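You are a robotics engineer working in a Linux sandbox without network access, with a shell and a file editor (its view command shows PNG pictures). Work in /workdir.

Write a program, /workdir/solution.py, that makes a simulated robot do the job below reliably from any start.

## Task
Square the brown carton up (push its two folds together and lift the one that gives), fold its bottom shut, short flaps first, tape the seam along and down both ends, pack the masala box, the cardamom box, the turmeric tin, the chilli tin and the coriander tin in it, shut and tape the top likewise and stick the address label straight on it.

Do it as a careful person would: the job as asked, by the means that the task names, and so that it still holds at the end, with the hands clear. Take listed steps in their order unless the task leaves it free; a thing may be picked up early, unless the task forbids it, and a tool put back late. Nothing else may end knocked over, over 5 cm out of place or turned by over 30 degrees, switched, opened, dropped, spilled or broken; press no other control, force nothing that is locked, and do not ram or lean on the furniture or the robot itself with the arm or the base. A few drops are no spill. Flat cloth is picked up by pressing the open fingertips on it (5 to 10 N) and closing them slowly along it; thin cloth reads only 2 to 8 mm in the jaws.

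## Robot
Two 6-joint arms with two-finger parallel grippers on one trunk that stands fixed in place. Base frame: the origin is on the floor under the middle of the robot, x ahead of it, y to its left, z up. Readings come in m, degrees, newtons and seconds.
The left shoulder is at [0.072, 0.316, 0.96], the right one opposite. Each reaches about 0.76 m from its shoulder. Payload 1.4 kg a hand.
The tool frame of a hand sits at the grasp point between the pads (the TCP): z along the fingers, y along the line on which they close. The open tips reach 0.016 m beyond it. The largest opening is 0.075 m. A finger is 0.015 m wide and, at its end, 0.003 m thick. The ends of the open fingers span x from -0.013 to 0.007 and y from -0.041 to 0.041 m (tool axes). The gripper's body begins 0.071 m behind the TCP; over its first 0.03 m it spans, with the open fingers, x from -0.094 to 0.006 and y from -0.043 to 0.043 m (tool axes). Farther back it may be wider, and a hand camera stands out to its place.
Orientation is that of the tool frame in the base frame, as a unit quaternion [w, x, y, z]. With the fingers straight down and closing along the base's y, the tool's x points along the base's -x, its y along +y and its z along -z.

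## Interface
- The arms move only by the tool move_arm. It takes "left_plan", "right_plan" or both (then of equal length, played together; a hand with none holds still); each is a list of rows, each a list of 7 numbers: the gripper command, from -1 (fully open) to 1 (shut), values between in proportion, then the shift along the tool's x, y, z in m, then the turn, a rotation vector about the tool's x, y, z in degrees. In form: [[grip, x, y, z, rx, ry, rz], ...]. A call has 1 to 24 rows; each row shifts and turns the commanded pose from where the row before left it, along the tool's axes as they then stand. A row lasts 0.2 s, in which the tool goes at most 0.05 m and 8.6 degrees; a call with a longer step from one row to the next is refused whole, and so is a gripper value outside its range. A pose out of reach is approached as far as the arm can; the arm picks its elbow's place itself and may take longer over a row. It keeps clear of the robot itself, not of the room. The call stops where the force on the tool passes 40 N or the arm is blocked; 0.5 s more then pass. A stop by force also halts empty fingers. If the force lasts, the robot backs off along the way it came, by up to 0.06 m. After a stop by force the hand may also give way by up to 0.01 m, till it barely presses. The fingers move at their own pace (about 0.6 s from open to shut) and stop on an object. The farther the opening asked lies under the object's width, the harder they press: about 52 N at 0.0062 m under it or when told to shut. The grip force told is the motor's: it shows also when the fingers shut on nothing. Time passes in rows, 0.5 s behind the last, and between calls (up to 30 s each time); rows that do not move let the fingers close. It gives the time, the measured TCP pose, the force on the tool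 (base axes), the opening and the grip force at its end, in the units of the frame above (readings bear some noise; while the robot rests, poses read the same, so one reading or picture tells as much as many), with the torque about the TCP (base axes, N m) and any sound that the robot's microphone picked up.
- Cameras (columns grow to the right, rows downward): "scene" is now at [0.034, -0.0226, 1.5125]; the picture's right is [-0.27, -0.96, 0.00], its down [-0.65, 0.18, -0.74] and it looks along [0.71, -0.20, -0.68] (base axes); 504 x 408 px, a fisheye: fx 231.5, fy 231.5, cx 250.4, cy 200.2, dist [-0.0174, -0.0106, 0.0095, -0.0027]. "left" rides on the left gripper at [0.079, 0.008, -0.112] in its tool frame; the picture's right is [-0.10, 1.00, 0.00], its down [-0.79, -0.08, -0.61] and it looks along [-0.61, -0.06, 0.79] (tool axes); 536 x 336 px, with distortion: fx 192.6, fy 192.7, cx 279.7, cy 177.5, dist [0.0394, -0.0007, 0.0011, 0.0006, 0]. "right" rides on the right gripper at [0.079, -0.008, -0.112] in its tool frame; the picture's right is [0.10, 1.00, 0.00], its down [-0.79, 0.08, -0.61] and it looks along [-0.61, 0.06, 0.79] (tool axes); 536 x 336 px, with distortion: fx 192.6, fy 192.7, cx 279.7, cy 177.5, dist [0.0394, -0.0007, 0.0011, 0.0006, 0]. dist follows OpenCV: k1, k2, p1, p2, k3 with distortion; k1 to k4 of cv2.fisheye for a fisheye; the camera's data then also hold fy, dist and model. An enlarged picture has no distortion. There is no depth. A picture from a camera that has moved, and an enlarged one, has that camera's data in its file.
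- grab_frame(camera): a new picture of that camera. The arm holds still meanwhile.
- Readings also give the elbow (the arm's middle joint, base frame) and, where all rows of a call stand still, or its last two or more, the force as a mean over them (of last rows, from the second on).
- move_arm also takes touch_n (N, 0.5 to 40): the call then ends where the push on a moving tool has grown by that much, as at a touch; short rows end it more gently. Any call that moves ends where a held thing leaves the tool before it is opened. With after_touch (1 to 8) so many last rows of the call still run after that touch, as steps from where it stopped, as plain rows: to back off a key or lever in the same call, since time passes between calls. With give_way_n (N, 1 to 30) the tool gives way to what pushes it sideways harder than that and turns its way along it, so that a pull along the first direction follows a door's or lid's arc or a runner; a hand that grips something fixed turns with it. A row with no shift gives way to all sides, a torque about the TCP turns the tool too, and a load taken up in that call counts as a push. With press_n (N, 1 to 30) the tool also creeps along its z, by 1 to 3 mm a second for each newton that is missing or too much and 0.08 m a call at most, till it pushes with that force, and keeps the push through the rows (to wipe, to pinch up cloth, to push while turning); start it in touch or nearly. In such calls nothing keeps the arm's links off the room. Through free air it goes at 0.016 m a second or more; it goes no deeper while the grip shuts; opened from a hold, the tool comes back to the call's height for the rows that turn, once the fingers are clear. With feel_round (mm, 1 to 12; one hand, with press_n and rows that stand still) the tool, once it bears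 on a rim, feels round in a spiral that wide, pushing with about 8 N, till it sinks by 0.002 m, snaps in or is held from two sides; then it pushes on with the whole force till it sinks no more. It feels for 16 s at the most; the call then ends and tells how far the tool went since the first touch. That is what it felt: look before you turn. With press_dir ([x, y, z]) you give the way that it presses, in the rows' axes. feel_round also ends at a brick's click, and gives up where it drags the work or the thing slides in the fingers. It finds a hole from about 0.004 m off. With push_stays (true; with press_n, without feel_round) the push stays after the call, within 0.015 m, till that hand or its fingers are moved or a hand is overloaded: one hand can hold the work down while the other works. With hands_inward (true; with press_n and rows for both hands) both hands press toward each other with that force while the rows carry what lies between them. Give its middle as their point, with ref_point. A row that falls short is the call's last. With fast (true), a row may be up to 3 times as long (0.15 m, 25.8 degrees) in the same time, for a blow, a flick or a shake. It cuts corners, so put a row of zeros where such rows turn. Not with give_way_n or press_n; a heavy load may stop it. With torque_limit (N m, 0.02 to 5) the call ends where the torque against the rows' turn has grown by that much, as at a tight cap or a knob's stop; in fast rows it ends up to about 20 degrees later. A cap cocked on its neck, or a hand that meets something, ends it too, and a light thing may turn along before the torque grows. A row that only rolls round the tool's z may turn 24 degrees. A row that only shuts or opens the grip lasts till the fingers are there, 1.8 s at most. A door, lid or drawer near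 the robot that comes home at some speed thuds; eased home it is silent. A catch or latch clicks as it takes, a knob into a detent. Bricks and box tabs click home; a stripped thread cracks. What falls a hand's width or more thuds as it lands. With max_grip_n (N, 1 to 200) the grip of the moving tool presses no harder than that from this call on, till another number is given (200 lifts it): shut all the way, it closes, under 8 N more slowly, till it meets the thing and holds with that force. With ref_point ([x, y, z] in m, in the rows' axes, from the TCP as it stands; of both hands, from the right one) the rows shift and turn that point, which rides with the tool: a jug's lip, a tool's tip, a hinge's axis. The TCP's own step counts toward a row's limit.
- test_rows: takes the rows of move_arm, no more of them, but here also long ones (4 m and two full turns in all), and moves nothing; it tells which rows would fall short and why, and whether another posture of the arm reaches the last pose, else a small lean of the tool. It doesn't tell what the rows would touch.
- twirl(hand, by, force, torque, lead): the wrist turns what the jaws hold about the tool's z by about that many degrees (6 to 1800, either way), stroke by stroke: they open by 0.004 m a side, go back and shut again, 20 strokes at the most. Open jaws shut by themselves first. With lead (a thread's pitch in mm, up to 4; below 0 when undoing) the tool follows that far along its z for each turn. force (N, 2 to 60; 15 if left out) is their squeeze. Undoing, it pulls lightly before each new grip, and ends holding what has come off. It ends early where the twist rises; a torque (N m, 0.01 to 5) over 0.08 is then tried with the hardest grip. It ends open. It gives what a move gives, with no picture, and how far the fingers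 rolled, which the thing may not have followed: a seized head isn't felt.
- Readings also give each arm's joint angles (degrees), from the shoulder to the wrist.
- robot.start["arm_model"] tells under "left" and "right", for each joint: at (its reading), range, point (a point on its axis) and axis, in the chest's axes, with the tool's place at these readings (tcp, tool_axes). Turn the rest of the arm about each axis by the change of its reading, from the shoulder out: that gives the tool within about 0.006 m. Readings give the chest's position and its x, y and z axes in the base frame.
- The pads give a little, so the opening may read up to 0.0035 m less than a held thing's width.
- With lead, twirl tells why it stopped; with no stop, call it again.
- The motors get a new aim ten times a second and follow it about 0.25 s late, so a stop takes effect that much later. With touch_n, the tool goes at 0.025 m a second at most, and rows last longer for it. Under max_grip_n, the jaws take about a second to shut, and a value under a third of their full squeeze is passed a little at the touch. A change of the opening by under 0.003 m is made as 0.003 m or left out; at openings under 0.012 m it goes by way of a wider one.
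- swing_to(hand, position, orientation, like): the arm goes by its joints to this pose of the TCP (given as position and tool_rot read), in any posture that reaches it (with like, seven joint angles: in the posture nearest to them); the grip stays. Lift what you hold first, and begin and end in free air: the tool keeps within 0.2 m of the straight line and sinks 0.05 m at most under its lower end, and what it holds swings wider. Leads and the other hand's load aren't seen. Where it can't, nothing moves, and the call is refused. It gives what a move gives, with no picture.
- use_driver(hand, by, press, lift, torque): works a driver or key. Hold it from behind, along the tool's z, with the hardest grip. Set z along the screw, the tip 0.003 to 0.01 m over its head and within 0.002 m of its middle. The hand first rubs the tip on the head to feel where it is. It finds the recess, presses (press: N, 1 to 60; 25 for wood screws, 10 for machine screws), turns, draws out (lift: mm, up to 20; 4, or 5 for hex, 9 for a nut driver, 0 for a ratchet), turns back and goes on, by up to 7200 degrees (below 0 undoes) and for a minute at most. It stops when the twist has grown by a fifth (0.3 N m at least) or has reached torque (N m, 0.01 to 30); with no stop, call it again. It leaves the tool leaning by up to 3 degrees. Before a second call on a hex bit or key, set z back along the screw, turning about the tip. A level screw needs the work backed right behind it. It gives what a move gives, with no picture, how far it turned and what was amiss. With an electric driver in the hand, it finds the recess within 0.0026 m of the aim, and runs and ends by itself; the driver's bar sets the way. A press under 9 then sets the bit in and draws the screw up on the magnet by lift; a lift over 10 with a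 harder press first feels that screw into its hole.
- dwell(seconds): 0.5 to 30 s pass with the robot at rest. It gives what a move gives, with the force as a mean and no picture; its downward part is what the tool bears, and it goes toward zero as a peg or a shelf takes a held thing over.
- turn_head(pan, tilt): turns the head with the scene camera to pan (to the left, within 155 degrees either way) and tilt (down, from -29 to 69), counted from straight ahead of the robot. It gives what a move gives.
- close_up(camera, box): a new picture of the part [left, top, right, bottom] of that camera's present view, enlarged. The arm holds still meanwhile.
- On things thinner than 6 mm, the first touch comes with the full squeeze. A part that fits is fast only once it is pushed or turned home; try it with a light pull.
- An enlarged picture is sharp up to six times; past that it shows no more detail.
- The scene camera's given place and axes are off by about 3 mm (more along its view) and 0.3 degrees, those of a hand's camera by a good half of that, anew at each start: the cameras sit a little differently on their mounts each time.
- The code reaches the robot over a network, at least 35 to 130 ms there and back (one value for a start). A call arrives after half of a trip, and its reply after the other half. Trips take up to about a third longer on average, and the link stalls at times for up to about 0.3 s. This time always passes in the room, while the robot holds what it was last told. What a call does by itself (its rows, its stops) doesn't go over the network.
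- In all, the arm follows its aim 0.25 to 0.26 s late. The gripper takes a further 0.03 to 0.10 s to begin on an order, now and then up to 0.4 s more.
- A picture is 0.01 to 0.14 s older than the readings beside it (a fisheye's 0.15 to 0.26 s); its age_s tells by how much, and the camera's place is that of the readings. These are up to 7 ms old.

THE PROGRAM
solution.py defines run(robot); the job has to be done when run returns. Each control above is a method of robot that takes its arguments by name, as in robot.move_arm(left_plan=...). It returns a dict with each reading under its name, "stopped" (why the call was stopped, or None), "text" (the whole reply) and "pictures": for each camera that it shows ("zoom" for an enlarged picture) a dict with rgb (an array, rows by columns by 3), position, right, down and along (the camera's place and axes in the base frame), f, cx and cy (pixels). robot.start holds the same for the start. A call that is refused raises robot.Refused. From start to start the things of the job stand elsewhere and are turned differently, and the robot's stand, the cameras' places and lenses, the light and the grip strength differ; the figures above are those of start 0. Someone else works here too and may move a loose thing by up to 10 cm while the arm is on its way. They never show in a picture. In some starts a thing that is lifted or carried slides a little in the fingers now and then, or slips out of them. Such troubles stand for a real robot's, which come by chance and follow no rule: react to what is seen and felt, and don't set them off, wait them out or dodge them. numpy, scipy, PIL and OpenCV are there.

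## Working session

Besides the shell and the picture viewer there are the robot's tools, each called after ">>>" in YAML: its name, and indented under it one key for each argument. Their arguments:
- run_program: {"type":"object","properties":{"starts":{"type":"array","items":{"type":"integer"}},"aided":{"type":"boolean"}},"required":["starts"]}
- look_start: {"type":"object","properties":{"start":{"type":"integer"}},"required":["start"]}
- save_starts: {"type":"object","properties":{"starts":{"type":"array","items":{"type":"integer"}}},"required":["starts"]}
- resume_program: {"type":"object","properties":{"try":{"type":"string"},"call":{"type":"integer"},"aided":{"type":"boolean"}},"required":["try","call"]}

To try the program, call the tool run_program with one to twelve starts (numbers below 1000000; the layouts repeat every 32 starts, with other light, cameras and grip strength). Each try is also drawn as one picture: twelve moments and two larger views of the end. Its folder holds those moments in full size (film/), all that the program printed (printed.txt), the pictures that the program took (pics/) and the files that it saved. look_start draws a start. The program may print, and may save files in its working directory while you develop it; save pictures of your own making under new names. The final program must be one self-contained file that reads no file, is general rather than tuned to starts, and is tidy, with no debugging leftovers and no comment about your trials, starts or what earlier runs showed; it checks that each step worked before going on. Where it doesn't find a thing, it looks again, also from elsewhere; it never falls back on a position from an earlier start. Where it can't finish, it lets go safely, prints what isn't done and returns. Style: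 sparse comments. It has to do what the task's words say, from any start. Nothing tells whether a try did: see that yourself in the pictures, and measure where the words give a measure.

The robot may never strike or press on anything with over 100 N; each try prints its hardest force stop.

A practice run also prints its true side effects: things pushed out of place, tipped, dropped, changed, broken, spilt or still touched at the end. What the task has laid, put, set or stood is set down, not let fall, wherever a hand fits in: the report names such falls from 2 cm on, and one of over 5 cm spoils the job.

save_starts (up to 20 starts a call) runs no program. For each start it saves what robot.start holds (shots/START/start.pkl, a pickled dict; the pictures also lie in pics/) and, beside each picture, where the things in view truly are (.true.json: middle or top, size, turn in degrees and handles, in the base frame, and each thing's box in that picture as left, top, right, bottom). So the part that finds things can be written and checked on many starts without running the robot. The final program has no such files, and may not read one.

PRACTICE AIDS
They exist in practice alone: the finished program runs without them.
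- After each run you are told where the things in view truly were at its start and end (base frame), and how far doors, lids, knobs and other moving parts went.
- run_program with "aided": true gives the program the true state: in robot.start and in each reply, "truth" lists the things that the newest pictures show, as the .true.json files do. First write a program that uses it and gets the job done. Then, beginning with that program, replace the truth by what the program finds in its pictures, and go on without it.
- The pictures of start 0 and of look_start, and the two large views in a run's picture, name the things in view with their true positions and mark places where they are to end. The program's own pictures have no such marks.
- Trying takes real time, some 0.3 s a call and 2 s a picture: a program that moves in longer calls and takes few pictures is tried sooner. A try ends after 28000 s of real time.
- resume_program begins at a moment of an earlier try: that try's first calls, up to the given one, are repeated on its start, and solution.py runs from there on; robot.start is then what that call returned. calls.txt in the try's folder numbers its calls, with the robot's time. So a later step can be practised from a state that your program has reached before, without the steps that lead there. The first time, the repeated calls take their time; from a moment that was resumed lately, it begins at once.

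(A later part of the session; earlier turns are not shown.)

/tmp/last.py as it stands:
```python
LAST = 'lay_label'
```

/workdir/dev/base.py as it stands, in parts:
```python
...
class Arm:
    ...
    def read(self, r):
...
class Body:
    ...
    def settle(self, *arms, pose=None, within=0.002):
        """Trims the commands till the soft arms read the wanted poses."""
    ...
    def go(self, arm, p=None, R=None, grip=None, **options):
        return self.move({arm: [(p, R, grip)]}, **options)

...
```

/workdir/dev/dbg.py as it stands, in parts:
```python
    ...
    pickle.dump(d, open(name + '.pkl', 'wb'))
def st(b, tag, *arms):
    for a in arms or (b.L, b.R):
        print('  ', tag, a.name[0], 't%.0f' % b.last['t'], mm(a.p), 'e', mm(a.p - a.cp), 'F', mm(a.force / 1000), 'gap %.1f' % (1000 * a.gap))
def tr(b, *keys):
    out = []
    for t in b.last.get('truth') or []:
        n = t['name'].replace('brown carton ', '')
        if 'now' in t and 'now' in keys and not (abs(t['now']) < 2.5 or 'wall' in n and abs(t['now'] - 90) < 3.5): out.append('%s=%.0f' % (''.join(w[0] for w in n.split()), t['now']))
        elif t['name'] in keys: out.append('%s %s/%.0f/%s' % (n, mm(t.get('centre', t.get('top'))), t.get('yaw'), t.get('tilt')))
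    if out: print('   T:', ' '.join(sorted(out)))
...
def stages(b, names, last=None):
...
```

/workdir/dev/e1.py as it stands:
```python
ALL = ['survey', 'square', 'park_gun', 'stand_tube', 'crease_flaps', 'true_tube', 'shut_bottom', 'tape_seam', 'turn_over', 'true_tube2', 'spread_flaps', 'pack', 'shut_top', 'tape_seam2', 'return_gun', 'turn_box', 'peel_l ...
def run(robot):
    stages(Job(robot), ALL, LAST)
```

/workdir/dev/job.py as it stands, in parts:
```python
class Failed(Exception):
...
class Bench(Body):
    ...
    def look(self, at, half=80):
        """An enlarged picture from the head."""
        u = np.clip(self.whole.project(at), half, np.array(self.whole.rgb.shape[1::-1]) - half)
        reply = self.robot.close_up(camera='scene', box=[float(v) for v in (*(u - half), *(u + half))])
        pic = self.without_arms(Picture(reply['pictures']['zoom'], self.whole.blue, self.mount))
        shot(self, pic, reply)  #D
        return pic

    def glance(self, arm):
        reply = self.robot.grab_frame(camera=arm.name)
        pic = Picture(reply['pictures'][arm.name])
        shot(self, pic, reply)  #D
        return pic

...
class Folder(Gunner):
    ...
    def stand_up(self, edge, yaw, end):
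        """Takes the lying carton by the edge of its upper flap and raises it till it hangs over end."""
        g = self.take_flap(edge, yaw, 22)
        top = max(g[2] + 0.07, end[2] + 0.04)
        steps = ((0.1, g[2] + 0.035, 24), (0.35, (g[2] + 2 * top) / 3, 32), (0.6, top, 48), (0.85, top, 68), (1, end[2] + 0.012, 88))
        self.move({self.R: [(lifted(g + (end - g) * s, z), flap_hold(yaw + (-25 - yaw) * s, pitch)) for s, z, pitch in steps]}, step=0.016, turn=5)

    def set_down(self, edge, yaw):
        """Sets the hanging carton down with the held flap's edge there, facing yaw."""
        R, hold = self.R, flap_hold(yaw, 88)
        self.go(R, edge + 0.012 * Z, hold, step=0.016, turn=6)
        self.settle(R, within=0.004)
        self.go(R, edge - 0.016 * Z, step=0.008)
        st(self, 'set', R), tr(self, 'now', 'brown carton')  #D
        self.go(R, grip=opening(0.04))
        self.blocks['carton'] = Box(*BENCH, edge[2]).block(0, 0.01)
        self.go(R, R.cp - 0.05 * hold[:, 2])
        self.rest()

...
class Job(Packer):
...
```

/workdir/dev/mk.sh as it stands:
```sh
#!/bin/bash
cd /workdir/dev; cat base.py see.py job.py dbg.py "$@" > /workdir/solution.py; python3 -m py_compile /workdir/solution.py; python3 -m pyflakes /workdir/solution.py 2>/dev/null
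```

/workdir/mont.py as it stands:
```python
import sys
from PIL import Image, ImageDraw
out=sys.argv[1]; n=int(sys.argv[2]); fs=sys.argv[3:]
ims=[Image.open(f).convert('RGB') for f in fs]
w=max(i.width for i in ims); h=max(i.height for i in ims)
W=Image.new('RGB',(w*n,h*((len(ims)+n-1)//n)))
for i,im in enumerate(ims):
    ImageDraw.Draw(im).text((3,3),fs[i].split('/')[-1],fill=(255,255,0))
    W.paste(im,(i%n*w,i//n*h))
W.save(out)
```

View /tmp/a.png

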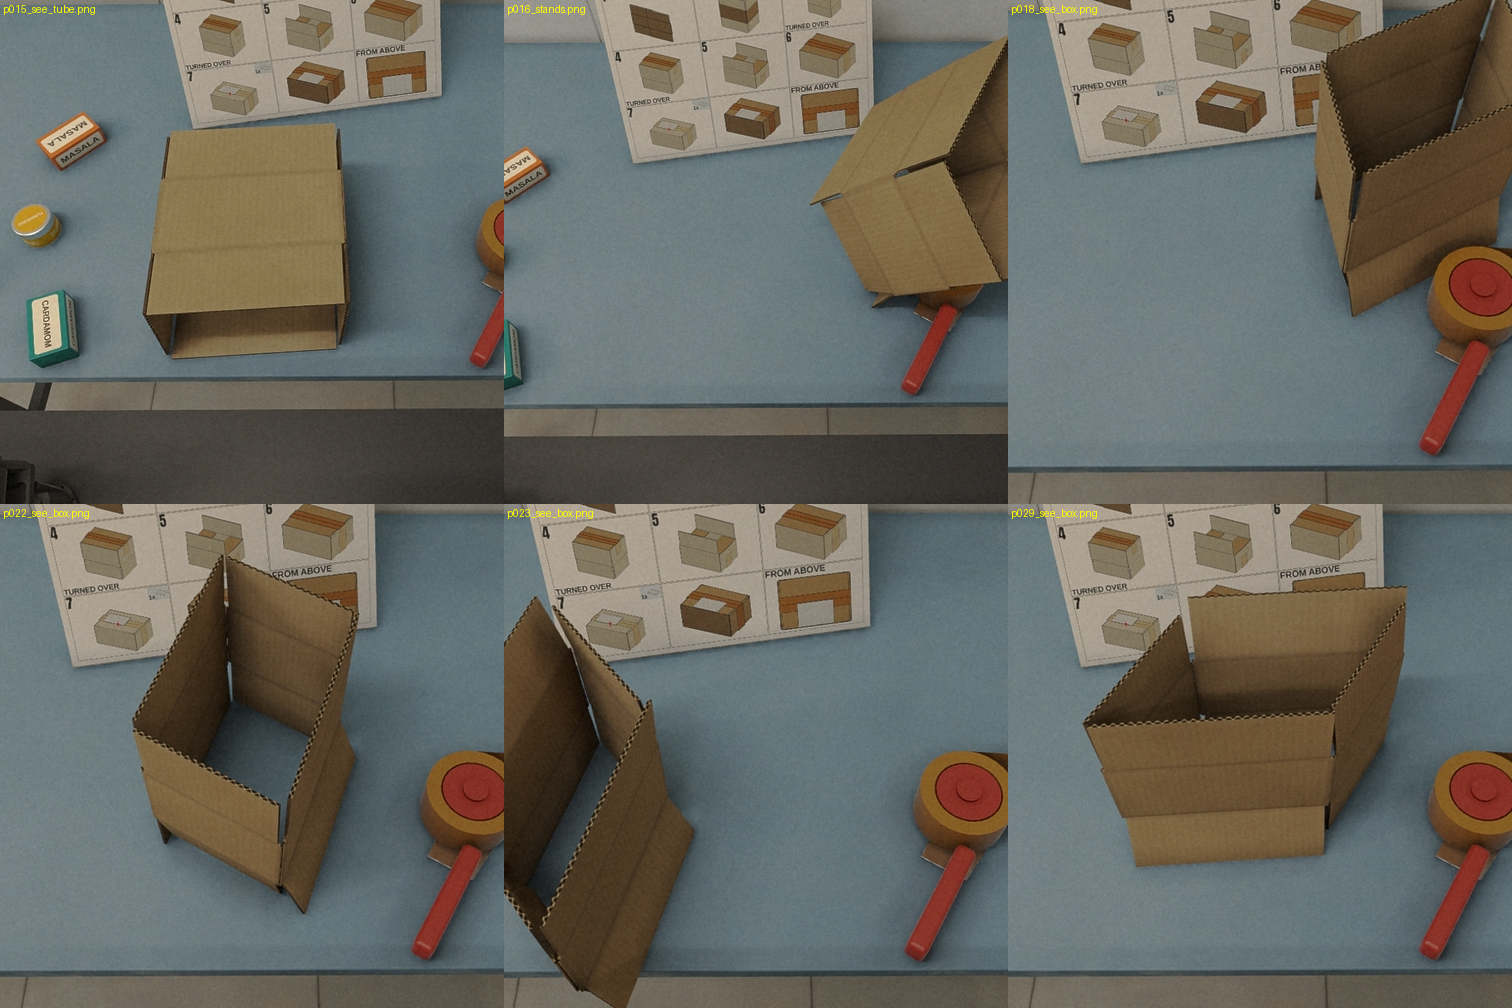

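```bash
cd /workdir; ./lg1 088 67 '== shut_bottom' 60; echo ----; ./lg1 088 64 '== shut_bottom' 40;  ls runs/088_start67 | grep png | tr '\n' ' '; ls runs/088_start67/film
```

```text
== shut_bottom @195 t=436 cpu=22
gun hover (([ 2., -1., 1.]), (0.4))
 gun r t451 338,-206,768 e -1,1,1 F -1,0,3 gap 21.7
 [t=452.8] STOP stopped in row 3 (right hand): the held thing left the tool
UPSET lay_tape stopped in row 3 (right hand): the held thing left the tool; the commanded pose is now the measured one
seen box 451,18 149,0,90,90,90,90 err -2,0 0.5 90
raised [0.68 0.61]
taped [ 0. 0.01 0.03 0.02 0.12 0.01 -0.03] -0.0
AGAIN the seam is not taped
gun hover (([ 3., -2., 1.]), (0.6))
 gun r t474 328,-197,767 e 1,1,0 F 1,2,4 gap 21.7
 [t=480.4] heard: thud
sight 50,-22,-38 0.84 err -2,-19,-96 true -85,-167,-169
 pin l t496 389,60,928 e 47,-31,24 F 1,-2,20 gap 74.4
seen box 447,20 149,0,90,90,90,90 err -6,3 -0.2 90
raised [0. 0.]
 [t=503.3] heard: snap
roll -150,-30 0 at -160,15,-16 F 0,0,-2 err -2,-64,-94 true -205,-31,-72 snap
roll -150,-44 0 at -152,-1,-41 F -5,4,-2 err 5,-68,-93 true -190,-51,-96 
roll -124,-44 0 9 -1 at -74,-6,-44 F -12,5,0 err -2,-70,-89 true -119,-57,-95 
roll -124,-30 0 9 -1 at -73,0,-23 F 3,-6,-8 err -4,-69,-88 true -120,-51,-74 
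roll -150,-30 0 at -155,14,-27 F 7,-6,-8 err -1,-58,-93 true -199,-15,-82 
roll -150,-44 0 at -157,3,-36 F 7,-5,-8 err 1,-62,-92 true -199,-30,-90 
roll -124,-44 0 9 -1 at -72,-9,-52 F -12,5,-2 err -4,-69,-90 true -119,-48,-104 
roll -124,-30 0 9 -1 at -71,-2,-32 F 2,-7,-8 err -6,-68,-87 true -121,-41,-82 
roll -150,-30 0 at -142,-1,-33 F -2,2,-2 err 2,-60,-90 true -184,-54,-85 
roll -150,-44 0 at -142,-1,-53 F -8,6,-1 err 3,-62,-93 true -183,-56,-108 
roll -124,-44 0 9 -1 at -75,-4,-45 F -4,0,-7 err -3,-67,-90 true -122,-64,-97 
roll -124,-30 0 9 -1 at -74,-1,-24 F 3,-6,-8 err -3,-65,-89 true -122,-59,-75 
UPSET lay_tape the tape does not take
 [t=524.3] right hand out of reach, approached as far as the arm can: row 6 (row 6: the arm is stretched; short by 0.038 m and 2.0 degrees)
seen box 425,36 149,0,90,90,90,90 err -4,1 -0.2 90
raised [0. 0.04]
taped [0.27 0.07 0.06 0.05 0.07 0.08 0.07] -0.01
AGAIN the seam is not taped
 [t=553.3] left hand out of reach, approached as far as the arm can: row 1 (row 1: joint 4 at its end (1 is at the shoulder); short by 0.022 m and 2.0 degrees)
FAILED tape_seam the tape gun or the label is not to be seen
 T: bc 468,101,866/149/90
----
== shut_bottom @202 t=459 cpu=22
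gun hover (([-4., -1., -1.]), (-2.4))
 gun r t474 332,-213,770 e 1,-2,3 F 0,0,4 gap 21.8
sight -9,14,7 0.98 err -8,12,-7 true -61,-144,-95
 pin l t493 381,56,941 e 7,-5,16 F -4,3,25 gap 74.5
seen box 443,14 143,0,90,90,90,90 err -3,4 0.3 90
raised [0. 0.]
roll -150,-30 0 at -157,5,-27 F -1,0,-2 err -5,11,-7 true -148,4,-41 
roll -150,-44 0 at -155,3,-41 F 0,0,-2 err -5,11,-5 true -146,3,-54 
roll -124,-44 0 9 -1 at -114,5,-49 F -10,-2,-6 err -21,7,-5 true -121,1,-61 
roll -124,-30 0 9 -1 at -114,3,-36 F -10,1,-8 err -21,9,-5 true -121,0,-48 
roll -150,-30 0 at -144,-2,-30 F 5,-5,-6 err -4,10,-7 true -135,8,-45 rip
roll -150,-44 0 at -146,0,-42 F 1,-1,-1 err -7,11,-7 true -139,10,-57 
 [t=509.5] heard: snap
roll -124,-44 0 9 -1 at -116,0,-51 F -13,3,-4 err -20,9,-5 true -122,9,-62 snap
roll -124,-30 0 9 -1 at -115,1,-40 F -10,0,-7 err -19,8,-5 true -121,9,-52 
roll -150,-30 0 at -150,-4,-38 F -2,2,-5 err -5,12,-9 true -142,-14,-54 
roll -150,-44 0 at -151,-1,-46 F 0,0,-1 err -7,11,-7 true -145,-12,-60 
roll -124,-44 0 9 -1 at -114,2,-49 F -10,-1,-6 err -22,8,-4 true -123,-13,-60 
roll -124,-30 0 9 -1 at -113,2,-37 F -9,0,-7 err -21,8,-7 true -121,-12,-51 
UPSET lay_tape the tape does not take
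 [t=521.1] heard: rip, snap
 [t=525.5] right hand out of reach, approached as far as the arm can: row 5 (row 5: the arm would meet the robot's body; short by 0.006 m and 0.0 degrees)
 [t=525.5] STOP stopped in row 5 (right hand): the force on the tool passed its limit at 52 N 
 [t=528.1] heard: thud, thud
seen box 446,14 142,0,90,90,90,90 err -2,1 -0.1 90
raised [0.87 0.34]
taped [ 0.02 0.02 0.02 0.05 0.07 0.02 -0.01] -0.01
AGAIN the seam is not taped
FAILED tape_seam the tape gun or the label is not to be seen
 T: bc 495,73,866/142/90
film.png p001_stages.png p002_see_goods.png p003_see_tools.png p004_see_flat.png p005_see_flat.png p006_pick.png p007_pick.png p008_see_flat.png p009_see_tube.png p010_see_tube.png p011_see_tools.png p012_take_gun.png p013_see_tools.png p014_see_tube.png p015_stands.png p016_see_box.png p017_see_box.png p018_see_box.png p019_see_box.png p020_see_box.png p021_see_tools.png p022_take_gun.png p023_see_box.png p024_see_tools.png p025_take_gun.png p026_sight_roller.png p027_see_box.png p028_see_box.png p029_see_tools.png p030_see_tools.png p031_stages.png 00_0s.png
01_19s.png
02_43s.png
03_80s.png
04_104s.png
05_133s.png
06_171s.png
07_217s.png
08_273s.png
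09_363s.png
10_450s.png
11_555s.png
```

```bash
cd /workdir; python3 mont.py /tmp/a.png 3 runs/088_start67/p025*.png runs/088_start67/p026*.png runs/088_start67/p027*.png runs/088_start67/p029*.png runs/088_start64/p0*sight*.png runs/088_start66/p0*sight*.png; grep -n "" runs/088_start67/calls.txt | sed -n 195,225p | tr '\n' ' '
```

```text
195:195 435.7 s move_arm 196:196 435.8 s close_up 197:197 440.8 s move_arm 198:198 445.0 s move_arm 199:199 445.9 s move_arm 200:200 446.9 s move_arm 201:201 447.8 s move_arm 202:202 447.9 s grab_frame 203:203 449.8 s move_arm 204:204 450.9 s move_arm 205:205 452.8 s move_arm 206:206 453.8 s move_arm 207:207 457.6 s move_arm 208:208 461.3 s move_arm 209:209 461.4 s close_up 210:210 461.7 s close_up 211:211 466.6 s move_arm 212:212 470.5 s move_arm 213:213 471.5 s move_arm 214:214 471.5 s grab_frame 215:215 473.5 s move_arm 216:216 474.4 s move_arm 217:217 475.6 s move_arm 218:218 480.4 s move_arm 219:219 480.4 s close_up 220:220 484.2 s move_arm 221:221 487.8 s move_arm 222:222 488.7 s move_arm 223:223 491.7 s move_arm 224:224 493.2 s move_arm 225:225 494.8 s move_arm 
```

View /tmp/a.png

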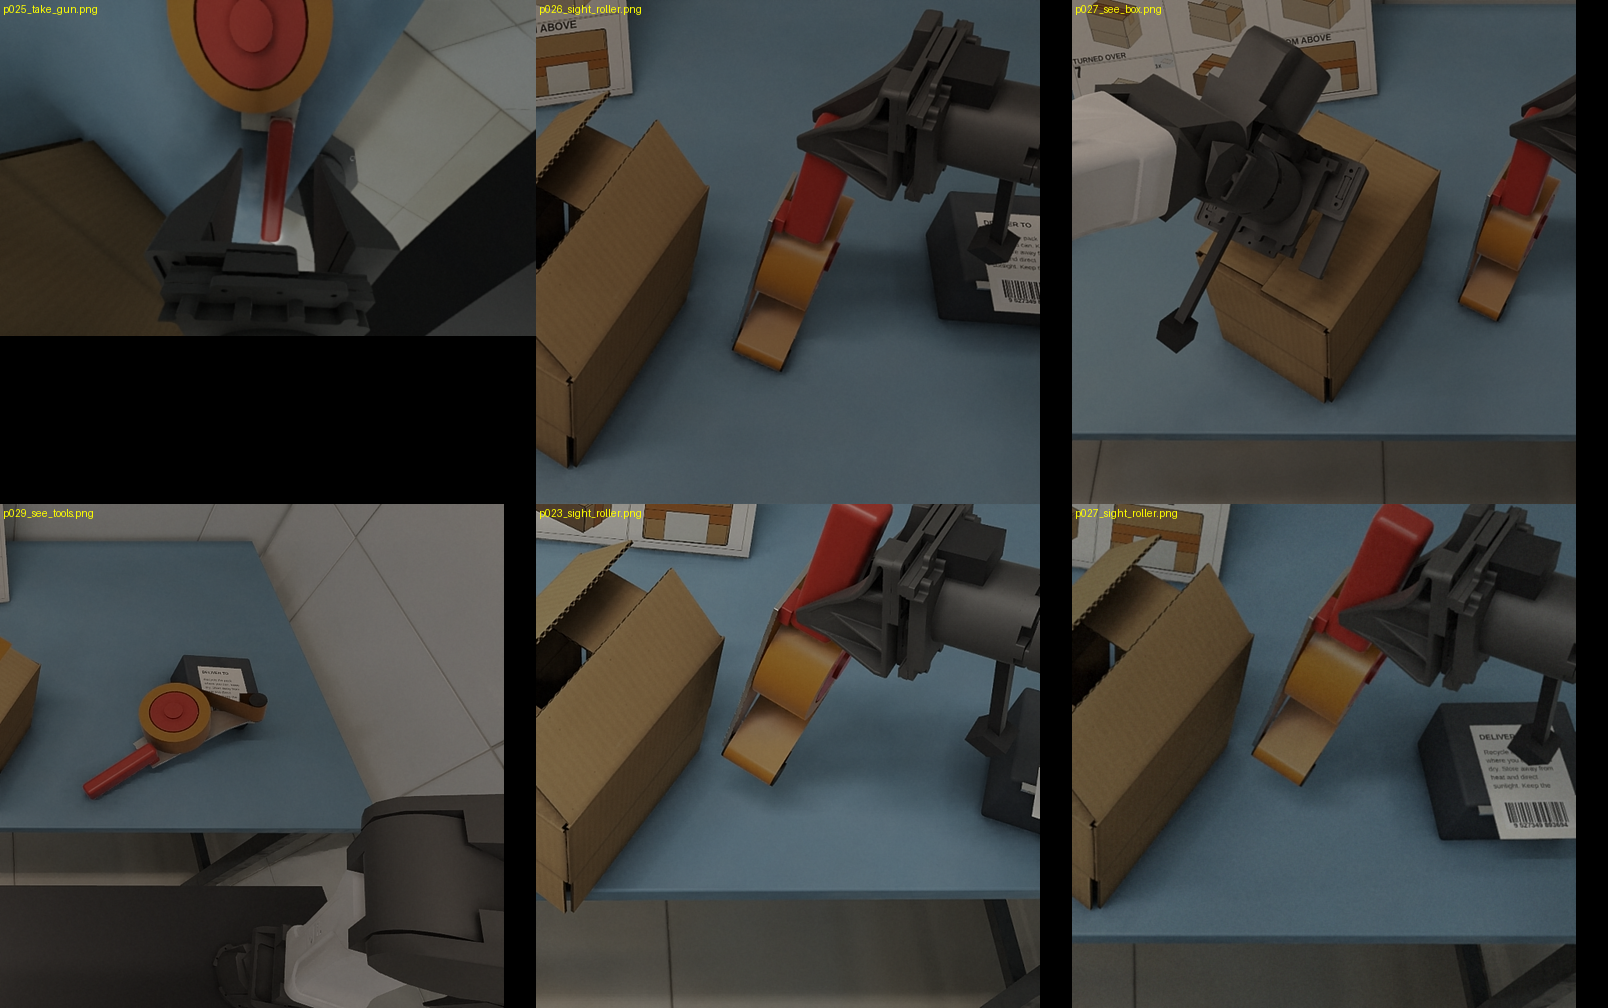

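```bash
cd /workdir; grep -H "^sight" runs/*/log.txt | sed 's/runs\///; s/\/log.txt//' | cut -c1-120; echo; grep -H "left the tool\|thud" runs/0[5-8]*/log.txt | grep -v UPSET | sed 's/runs\///; s/\/log.txt//; s/stopped in row//' | cut -c1-110
```

```text
073_start56:sight [-1.  6.  3.] -0.17 ('err', array([1., 4., 0.]), 'true', array([-149.,    5.,   12.]))
074_start56:sight [ 3. 12.  0.] 0.8 ('err', array([ 0., 14., -3.]), 'true', array([-154.,   15.,    6.]))
077_start56:sight [-9.  4. 10.] 0.99 ('err', array([ 0.,  5., -2.]), 'true', array([-155.,    9.,    6.]))
078_start56:sight 4,7,-1 0.99 err 2,6,-3 true -152,12,6
083_start56:sight 5,18,4 0.83 err 2,5,0 true -154,10,13
083_start56:sight 5,18,4 0.83 err 2,5,2 true -155,10,23
083_start56:sight 6,21,4 0.9 err 3,8,1 true -157,13,24
084_start56:sight 0,5,1 0.4 err 0,7,2 true -59,-155,-11
088_start64:sight -9,14,7 0.98 err -8,12,-7 true -61,-144,-95
088_start66:sight -6,16,6 0.98 err -7,19,7 true -65,-143,-82
088_start67:sight 50,-22,-38 0.84 err -2,-19,-96 true -85,-167,-169

068_start53:   [t=40.5] STOP  1 (left hand): the held thing left the tool
075_start56:   [t=397.4] STOP  7 (right hand): the held thing left the tool
075_start56:FAILED shut_bottom  7 (right hand): the held thing left the tool; the commanded pose is now the me
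077_start56:   [t=410.0] STOP  5 (right hand): the held thing left the tool
080_start56:   [t=912.7] STOP  1 (left hand): the held thing left the tool
080_start56:   [t=1052.4] STOP  1 (right hand): the held thing left the tool
080_start56:FAILED tape_seam2  1 (right hand): the held thing left the tool; the commanded pose is now the mea
087_start66:   [t=285.8] STOP  5 (right hand): the held thing left the tool
087_start66:FAILED stand_tube  5 (right hand): the held thing left the tool; the commanded pose is now the mea
088_start64:   [t=395.6] STOP  6 (right hand): the held thing left the tool
088_start64:   [t=410.5] STOP  6 (right hand): the held thing left the tool
088_start64:   [t=528.1] heard: thud, thud
088_start66:   [t=42.5] STOP  4 (left hand): the held thing left the tool
088_start66:   [t=65.8] STOP  15 (left hand): the held thing left the tool
088_start67:   [t=370.4] STOP  6 (right hand): the held thing left the tool
088_start67:   [t=452.8] STOP  3 (right hand): the held thing left the tool
088_start67:   [t=480.4] heard: thud
```

```bash
cd /workdir; ls runs/088_start66 | grep -v "^p0\|^mark"; cat runs/088_start66/printed.txt | head; ./lg1 088 66 . 22; ./lg1 087 66 '== park_gun' 22
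```

```text
calls.txt
film
film.png
log.txt
pics
printed.txt
solution.py
FAILED turn_over the carton could not be tipped over
table 0.281 [-0.596 0.796] [ 0.72 -0.14 0.296] [-2. -0.3 0.2 -3.2 -1.4 -0.4]
seen chilli tin 514,560 0 err 2,6 -83.0 
seen flat [ 0.459 0.08 -29.109]
== survey @9 t=14 cpu=2
seen flat [ 0.459 0.08 -29.109]
hover masala box 0 -3 3 1
 grip l t22 378,427,769 e 0,0,1 F -1,0,1 gap 46.8
 put l t29 369,523,770 e -2,-2,5 F -3,-1,5 gap 46.8
hover coriander tin 0 -9 9 0
 grip l t40 543,385,766 e -1,0,-2 F 3,0,0 gap 52.1
 [t=42.5] STOP stopped in row 4 (left hand): the held thing left the tool
UPSET stopped in row 4 (left hand): the held thing left the tool; the commanded pose is now the measured one
seen chilli tin 515,560 0 err 3,6 -83.0 
hover coriander tin 0 -8 8 0
 grip l t61 540,399,771 e 3,1,3 F 0,0,1 gap 52.5
 [t=65.8] STOP stopped in row 15 (left hand): the held thing left the tool
UPSET stopped in row 15 (left hand): the held thing left the tool; the commanded pose is now the measured one
seen chilli tin 515,560 0 err 3,6 -83.0 
seen coriander tin 444,602 0 err 3,6 48.0 
 drawn l t96 308,221,771 e -7,4,2 F 2,0,4 gap 0.0
 drawn r t96 383,37,767 e -19,-6,6 F -7,-4,12 gap 0.0
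seen flat 372,147 7 err -2,0 0.3 None
== park_gun @115 t=262 cpu=15
seen tube 390,148 -2,85 err 2,-2 0.5 None
 TIGHT route right [ 0.031 -0.008 -0.008] take_flap
 flap r t278 278,225,904 e -3,1,-8 F 0,1,-3 gap 2.5
 T: bbf=-3 bc 392,225,744/-93/2 bw=97 lw=83 rw=83
 [t=285.8] STOP stopped in row 5 (right hand): the held thing left the tool
FAILED stand_tube stopped in row 5 (right hand): the held thing left the tool; the commanded pose is now the measured one
 T: bc 418,104,866/-118/90 bw=117 lw=63 rw=63
```

```bash
cd /workdir/dev; python3 - <<'E'
s=open('dbg.py').read()
s=s.replace("""def st(b, tag, *arms):
""","""PEEK = ()
def st(b, tag, *arms):
    if tag in PEEK: b.look((arms or (b.R,))[0].p - 0.05 * Z, 85)
""")
open('dbg.py','w').write(s)
open('upto','w').write('''#!/bin/bash
# usage: upto STAGE [tags to look at]
cd /workdir/dev; echo "LAST = '$1'; PEEK = '$2'.split()" > /tmp/last.py; ./mk.sh e1.py /tmp/last.py
''')
s=open('job.py').read()
s=s.replace("""step=0.016, turn=5)

    def set_down""","""step=0.016, turn=5)
        st(self, 'hung', self.R), tr(self, 'now', 'brown carton')  #D

    def set_down""")
s=s.replace("""        self.settle(R, within=0.004)
        self.go(R, edge - 0.016 * Z, step=0.008)""","""        self.settle(R, within=0.004)
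        st(self, 'hung', self.R), tr(self, 'now', 'brown carton')  #D
        self.go(R, edge - 0.016 * Z, step=0.008)""")
open('job.py','w').write(s)
E
./upto stand_tube 'flap hung set'
```

```text
(no output)
```

>>> resume_program:
  try: "088_start65"
  call: 108
  aided: true

```text
start 65: the program ran to its end; ended at 273 s after 22 calls; force stops 1, the hardest at 41 N; side effects: none; picture: runs/089_start65/film.png
truly, at the start (base frame, m): brown carton middle [0.354, 0.114, 0.742], turned -67.0 degrees; masala box middle [0.6, 0.451, 0.758], turned 135.0 degrees; brown carton inside top [0.312, 0.096, 0.818], turned -67.0 degrees; cardamom box middle [0.317, 0.455, 0.758], turned -159.0 degrees; turmeric tin middle [0.444, 0.369, 0.76], turned 114.0 degrees; chilli tin middle [0.361, 0.55, 0.76], turned -108.0 degrees; coriander tin middle [0.413, 0.284, 0.76], turned -9.0 degrees; address label middle [0.345, -0.41, 0.815], turned -82.0 degrees; brown carton back bottom flap middle [0.33, -0.059, 0.751], turned to 0.0 degrees (shut 90.0, open 0.0); brown carton front bottom flap middle [0.272, 0.079, 0.742], turned to 0.0 degrees (shut 90.0, open 0.0); brown carton left bottom flap middle [0.262, 0.113, 0.748], turned to 0.0 degrees (shut 90.0, open 0.0); brown carton back wall middle [0.412, -0.024, 0.751], turned to 178.0 degrees (shut 90.0, open 0.0); brown carton left wall middle [0.34, 0.146, 0.748], turned to 2.0 degrees (shut 90.0, open 0.0); brown carton back top flap middle [0.494, 0.01, 0.751], turned to 0.0 degrees (shut 90.0, open 0.0); brown carton front top flap middle [0.435, 0.148, 0.742], turned to 0.0 degrees (shut 90.0, open 0.0); brown carton left top flap middle [0.418, 0.179, 0.748], turned to 0.0 degrees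 (shut 90.0, open 0.0)
truly, at the end (base frame, m): brown carton middle [0.563, -0.002, 0.866], turned 153.0 degrees; masala box middle [0.6, 0.451, 0.758], turned 135.0 degrees; brown carton inside top [0.529, -0.07, 0.911], turned 153.0 degrees; cardamom box middle [0.29, 0.398, 0.758], turned -161.0 degrees; turmeric tin middle [0.443, 0.46, 0.76], turned 127.0 degrees; chilli tin middle [0.361, 0.55, 0.76], turned -108.0 degrees; coriander tin middle [0.282, 0.6, 0.76], turned 48.0 degrees; address label middle [0.345, -0.41, 0.815], turned -82.0 degrees; label feeder middle [0.37, -0.406, 0.777], turned -82.0 degrees
truly, parts that move: brown carton back bottom flap turns from 90 (shut) to 0 (open) degrees: 0 at the start, 0 to 15 on the way, 1.6 at the end; brown carton front bottom flap turns from 90 (shut) to 0 (open) degrees: 0 at the start, 0 to 5.8 on the way, 1.2 at the end; brown carton left bottom flap turns from 90 (shut) to 0 (open) degrees: 0 at the start, 0 to 0 on the way, 0 at the end; brown carton back wall turns from 90 (shut) to 0 (open) degrees: 178 at the start, 45 to 178 on the way, 112.1 at the end; brown carton left wall turns from 90 (shut) to 0 (open) degrees: 2 at the start, 2 to 135 on the way, 67.9 at the end; brown carton back top flap turns from 90 (shut) to 0 (open) degrees: 0 at the start, -22 to 0.1 on the way, -6.7 at the end; brown carton front top flap turns from 90 (shut) to 0 (open) degrees: 0 at the start, 0 to 0 on the way, 0 at the end; brown carton left top flap turns from 90 (shut) to 0 (open) degrees: 0 at the start, 0 to 0 on the way, 0 at the end
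```

```bash
cd /workdir; ./lg1 089 65; python3 mont.py /tmp/a.png 3 runs/089_start65/p*.png
```

```text
resumed after park_gun 0.0008
seen tube 391,65 4,85 err 1,0 0.6 None
 TIGHT route right [ 0.032 -0.007 -0.007] take_flap
 flap r t249 271,130,904 e -3,-1,-8 F 0,0,1 gap 5.5
 T: bc 414,146,742/-90/0 bw=96 lw=84 rw=84
 hung r t254 465,14,1006 e 25,4,1 F -1,-5,10 gap 2.3
 T: bbf=9 bc 470,157,864/-115/87 bw=148 rbf=-6 rw=32
 hung r t262 399,-38,998 e -6,11,-7 F -1,-6,6 gap 2.3
 T: bbf=6 bc 549,5,866/149/91 btf=-18 bw=126 lw=54 rw=54
 [t=264.2] STOP stopped in row 4 (right hand): the force on the tool passed its limit at 41 N 
UPSET raise_tube stopped in row 4 (right hand): the force on the tool passed its limit at 41 N 
stands [21105. 12613.] [ 0.5065 -0.0525 152.925 22.975 -2.5 2.5 0. 1.25 ]
seen box 506,-53 153,23,-2,2,0,1 err 2,-1 -0.1 90
== stand_tube @130 t=273 cpu=3
```

View /tmp/a.png

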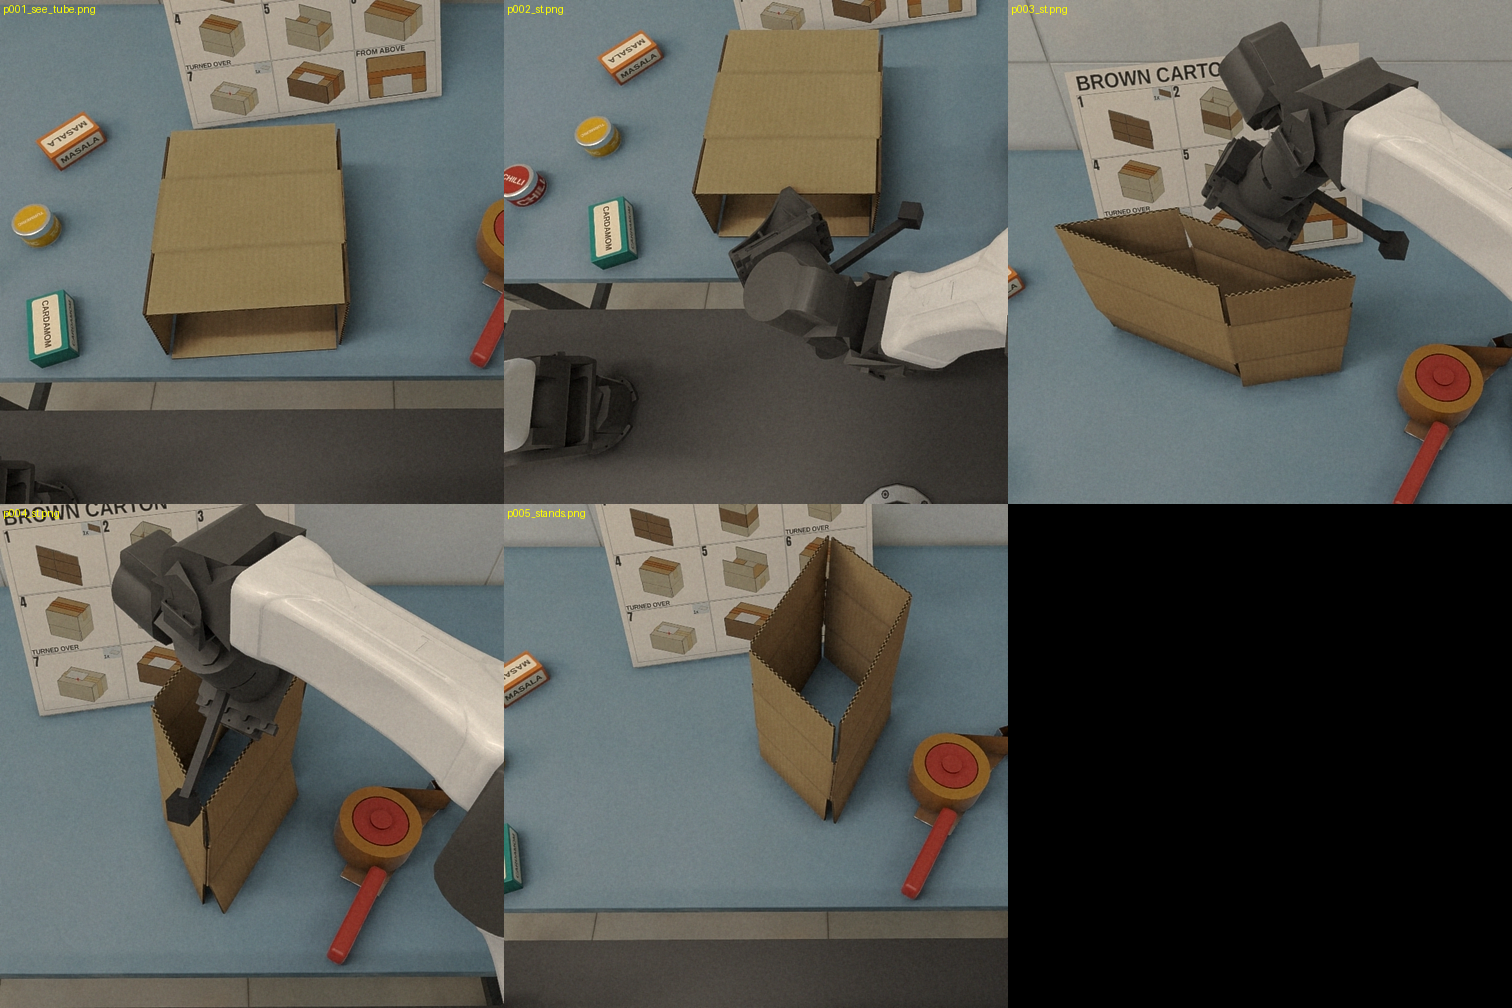

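```bash
cd /workdir/dev; cat > e3.py <<'E'
_mv = Body.move
def _m(self, *a, **k):
    r = _mv(self, *a, **k); st(self, 'mv', self.R); tr(self, 'brown carton')
    if self.last['t'] > 243: self.glance(self.R)
    if self.last['t'] > 249: raise Failed('enough')
    return r
Body.move = _m
def run(robot):
    stages(Job(robot), ALL, 'stand_tube')
E
./mk.sh e3.py
```

```text
(no output)
```

>>> resume_program:
  try: "088_start65"
  call: 108
  aided: true

```text
start 65: the program crashed; ended at 232 s after 0 calls; force stops 0; side effects: none; picture: runs/090_start65/film.png
truly, at the start (base frame, m): brown carton middle [0.354, 0.114, 0.742], turned -67.0 degrees; masala box middle [0.6, 0.451, 0.758], turned 135.0 degrees; brown carton inside top [0.312, 0.096, 0.818], turned -67.0 degrees; cardamom box middle [0.317, 0.455, 0.758], turned -159.0 degrees; turmeric tin middle [0.444, 0.369, 0.76], turned 114.0 degrees; chilli tin middle [0.361, 0.55, 0.76], turned -108.0 degrees; coriander tin middle [0.413, 0.284, 0.76], turned -9.0 degrees; address label middle [0.345, -0.41, 0.815], turned -82.0 degrees; brown carton back bottom flap middle [0.33, -0.059, 0.751], turned to 0.0 degrees (shut 90.0, open 0.0); brown carton front bottom flap middle [0.272, 0.079, 0.742], turned to 0.0 degrees (shut 90.0, open 0.0); brown carton left bottom flap middle [0.262, 0.113, 0.748], turned to 0.0 degrees (shut 90.0, open 0.0); brown carton back wall middle [0.412, -0.024, 0.751], turned to 178.0 degrees (shut 90.0, open 0.0); brown carton left wall middle [0.34, 0.146, 0.748], turned to 2.0 degrees (shut 90.0, open 0.0); brown carton back top flap middle [0.494, 0.01, 0.751], turned to 0.0 degrees (shut 90.0, open 0.0); brown carton front top flap middle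 [0.435, 0.148, 0.742], turned to 0.0 degrees (shut 90.0, open 0.0); brown carton left top flap middle [0.418, 0.179, 0.748], turned to 0.0 degrees (shut 90.0, open 0.0)
truly, at the end (base frame, m): masala box middle [0.6, 0.451, 0.758], turned 135.0 degrees; cardamom box middle [0.29, 0.398, 0.758], turned -161.0 degrees; turmeric tin middle [0.443, 0.46, 0.76], turned 127.0 degrees; chilli tin middle [0.361, 0.55, 0.76], turned -108.0 degrees; coriander tin middle [0.282, 0.6, 0.76], turned 48.0 degrees; address label middle [0.345, -0.41, 0.815], turned -82.0 degrees; label feeder middle [0.37, -0.406, 0.777], turned -82.0 degrees; brown carton left bottom flap middle [0.295, 0.24, 0.819], turned to 0.0 degrees (shut 90.0, open 0.0)
truly, parts that move: brown carton back bottom flap turns from 90 (shut) to 0 (open) degrees: 0 at the start, 0 to 0 on the way, 0 at the end; brown carton front bottom flap turns from 90 (shut) to 0 (open) degrees: 0 at the start, 0 to 0 on the way, 0 at the end; brown carton left bottom flap turns from 90 (shut) to 0 (open) degrees: 0 at the start, 0 to 0 on the way, 0 at the end; brown carton back wall turns from 90 (shut) to 0 (open) degrees: 178 at the start, 178 to 178 on the way, 178 at the end; brown carton left wall turns from 90 (shut) to 0 (open) degrees: 2 at the start, 2 to 2 on the way, 2 at the end; brown carton back top flap turns from 90 (shut) to 0 (open) degrees: 0 at the start, 0 to 0 on the way, 0 at the end; brown carton front top flap turns from 90 (shut) to 0 (open) degrees: 0 at the start, 0 to 0 on the way, 0 at the end; brown carton left top flap turns from 90 (shut) to 0 (open) degrees: 0 at the start, 0 to 0 on the way, 0 at the end
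Traceback (most recent call last):
  File "solution.py", line 2061, in run
    stages(Job(robot), ALL, 'stand_tube')
                       ^^^
NameError: name 'ALL' is not defined. Did you mean: 'WALL'?
```

```bash
cd /workdir; ./lg1 090 65; python3 mont.py /tmp/a.png 3 runs/090_start65/p*_m.png
```

```text
Traceback (most recent call last):
  File "/workdir/mont.py", line 4, in <module>
    ims=[Image.open(f).convert('RGB') for f in fs]
         ~~~~~~~~~~^^^
FileNotFoundError: [Errno 2] No such file or directory: 'runs/090_start65/p*_m.png'
```

View /tmp/a.png

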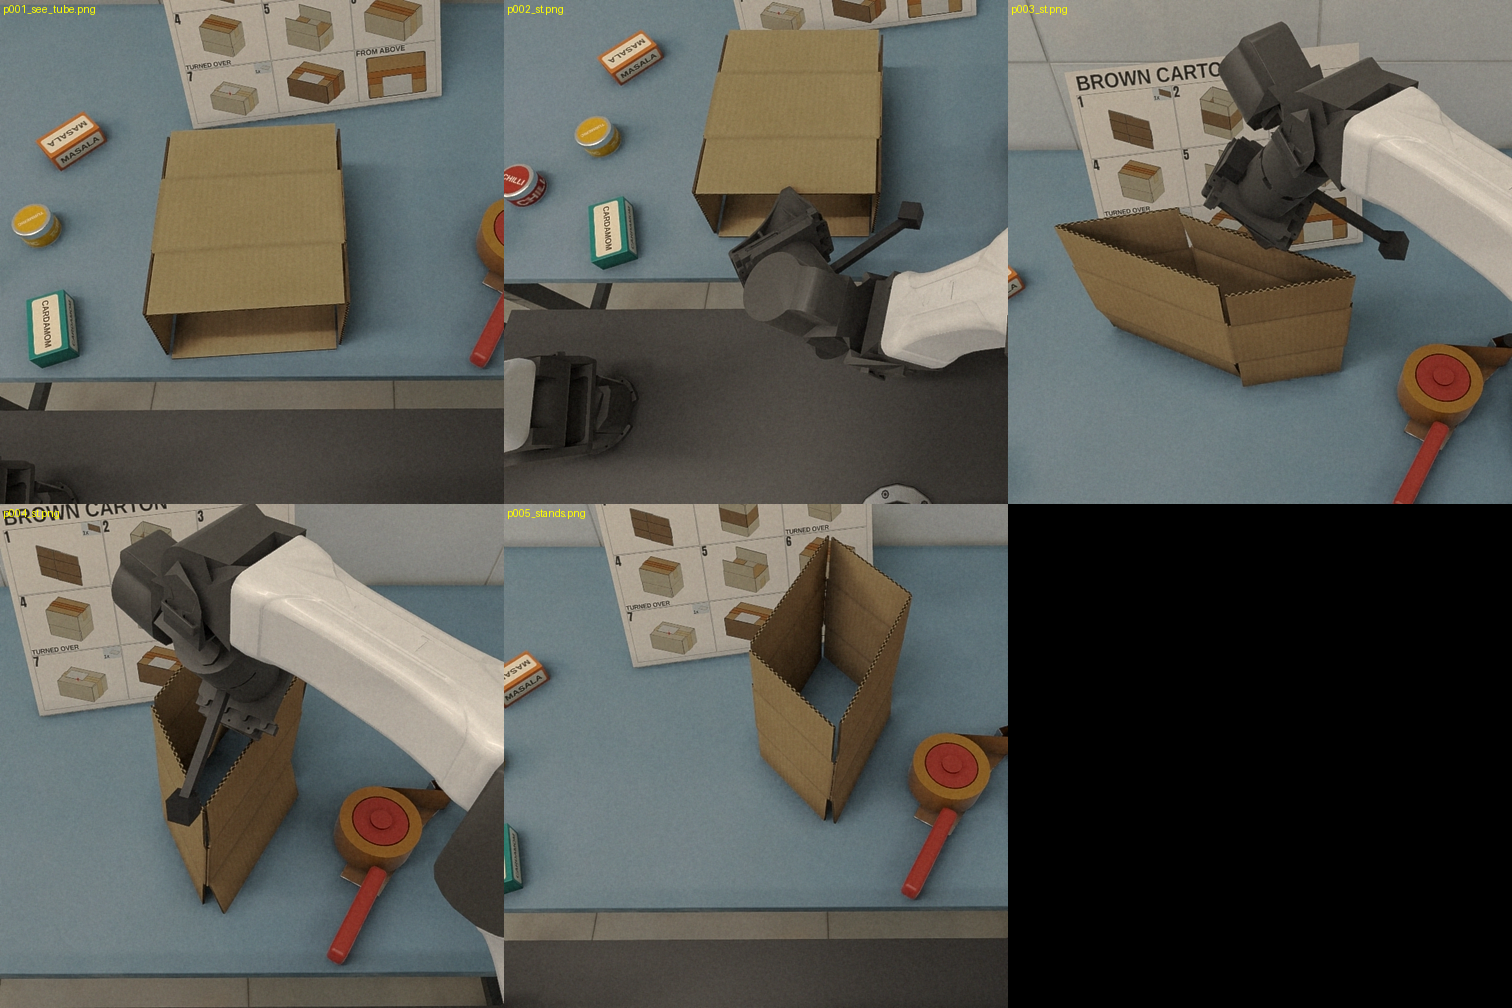

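```bash
cd /workdir/dev; ./mk.sh e1.py e3.py
```

```text
(no output)
```

>>> resume_program:
  try: "088_start65"
  call: 108
  aided: true

```text
start 65: the program ran to its end; ended at 250 s after 14 calls; force stops 0; side effects: none; picture: runs/091_start65/film.png
truly, at the start (base frame, m): brown carton middle [0.354, 0.114, 0.742], turned -67.0 degrees; masala box middle [0.6, 0.451, 0.758], turned 135.0 degrees; brown carton inside top [0.312, 0.096, 0.818], turned -67.0 degrees; cardamom box middle [0.317, 0.455, 0.758], turned -159.0 degrees; turmeric tin middle [0.444, 0.369, 0.76], turned 114.0 degrees; chilli tin middle [0.361, 0.55, 0.76], turned -108.0 degrees; coriander tin middle [0.413, 0.284, 0.76], turned -9.0 degrees; address label middle [0.345, -0.41, 0.815], turned -82.0 degrees; brown carton back bottom flap middle [0.33, -0.059, 0.751], turned to 0.0 degrees (shut 90.0, open 0.0); brown carton front bottom flap middle [0.272, 0.079, 0.742], turned to 0.0 degrees (shut 90.0, open 0.0); brown carton left bottom flap middle [0.262, 0.113, 0.748], turned to 0.0 degrees (shut 90.0, open 0.0); brown carton back wall middle [0.412, -0.024, 0.751], turned to 178.0 degrees (shut 90.0, open 0.0); brown carton left wall middle [0.34, 0.146, 0.748], turned to 2.0 degrees (shut 90.0, open 0.0); brown carton back top flap middle [0.494, 0.01, 0.751], turned to 0.0 degrees (shut 90.0, open 0.0); brown carton front top flap middle [0.435, 0.148, 0.742], turned to 0.0 degrees (shut 90.0, open 0.0); brown carton left top flap middle [0.418, 0.179, 0.748], turned to 0.0 degrees (shut 90.0, open 0.0)
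truly, at the end (base frame, m): brown carton middle [0.434, 0.148, 0.742], turned -91.0 degrees; masala box middle [0.6, 0.451, 0.758], turned 135.0 degrees; brown carton inside top [0.389, 0.149, 0.818], turned -91.0 degrees; cardamom box middle [0.29, 0.398, 0.758], turned -161.0 degrees; turmeric tin middle [0.443, 0.46, 0.76], turned 127.0 degrees; chilli tin middle [0.361, 0.55, 0.76], turned -108.0 degrees; coriander tin middle [0.282, 0.6, 0.76], turned 48.0 degrees; address label middle [0.345, -0.41, 0.815], turned -82.0 degrees; brown carton back bottom flap middle [0.345, 0.134, 0.893], turned to 2.6 degrees (shut 90.0, open 0.0); brown carton right bottom flap middle [0.348, 0.029, 0.818], turned to -0.0 degrees (shut 90.0, open 0.0); brown carton front bottom flap middle [0.345, 0.149, 0.742], turned to 0.8 degrees (shut 90.0, open 0.0); brown carton back wall middle [0.433, 0.133, 0.895], turned to 96.1 degrees (shut 90.0, open 0.0); brown carton left bottom flap middle [0.35, 0.253, 0.818], turned to -0.0 degrees (shut 90.0, open 0.0); brown carton right wall middle [0.433, 0.029, 0.818], turned to 83.9 degrees (shut 90.0, open 0.0); brown carton left wall middle [0.435, 0.252, 0.818], turned to 83.9 degrees (shut 90.0, open 0.0); brown carton back top flap middle [0.522, 0.132, 0.895], turned to 0.1 degrees (shut 90.0, open 0.0)
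truly, parts that move: brown carton back bottom flap turns from 90 (shut) to 0 (open) degrees: 0 at the start, 0 to 14.9 on the way, 2.6 at the end; brown carton front bottom flap turns from 90 (shut) to 0 (open) degrees: 0 at the start, 0 to 5.8 on the way, 0.8 at the end; brown carton left bottom flap turns from 90 (shut) to 0 (open) degrees: 0 at the start, 0 to 0 on the way, -0 at the end; brown carton back wall turns from 90 (shut) to 0 (open) degrees: 178 at the start, 92.3 to 178 on the way, 96.1 at the end; brown carton left wall turns from 90 (shut) to 0 (open) degrees: 2 at the start, 2 to 87.7 on the way, 83.9 at the end; brown carton back top flap turns from 90 (shut) to 0 (open) degrees: 0 at the start, 0 to 0.1 on the way, 0.1 at the end; brown carton front top flap turns from 90 (shut) to 0 (open) degrees: 0 at the start, 0 to 0.2 on the way, 0.2 at the end; brown carton left top flap turns from 90 (shut) to 0 (open) degrees: 0 at the start, 0 to 0 on the way, 0 at the end
FAILED stand_tube enough
```

```bash
cd /workdir; ./lg1 091 65; python3 mont.py /tmp/a.png 3 runs/091_start65/p*_m.png
```

```text
resumed after park_gun 0.0008
seen tube [ 0.391 0.065 3.622 85.212]
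 TIGHT route right [ 0.032 -0.007 -0.007] take_flap
 mv r t242 237,98,918 e 3,2,10 F 1,1,6 gap 49.4
 mv r t243 235,97,914 e 1,1,6 F 0,-2,7 gap 49.4
 mv r t245 236,96,912 e 2,0,4 F 0,0,6 gap 49.1
 mv r t246 231,94,896 e -3,-2,-12 F 0,-1,1 gap 49.9
 mv r t248 268,124,881 e -6,-6,-19 F -2,-3,3 gap 49.9
 T: bc 423,148,742/-92/0
 mv r t249 268,126,890 e -6,-4,-22 F 0,1,-4 gap 0.0
 T: bc 434,148,742/-91/0
FAILED stand_tube enough
 T: bbf=3 bc 434,148,742/-91/0 bw=96 lw=84 rw=84
```

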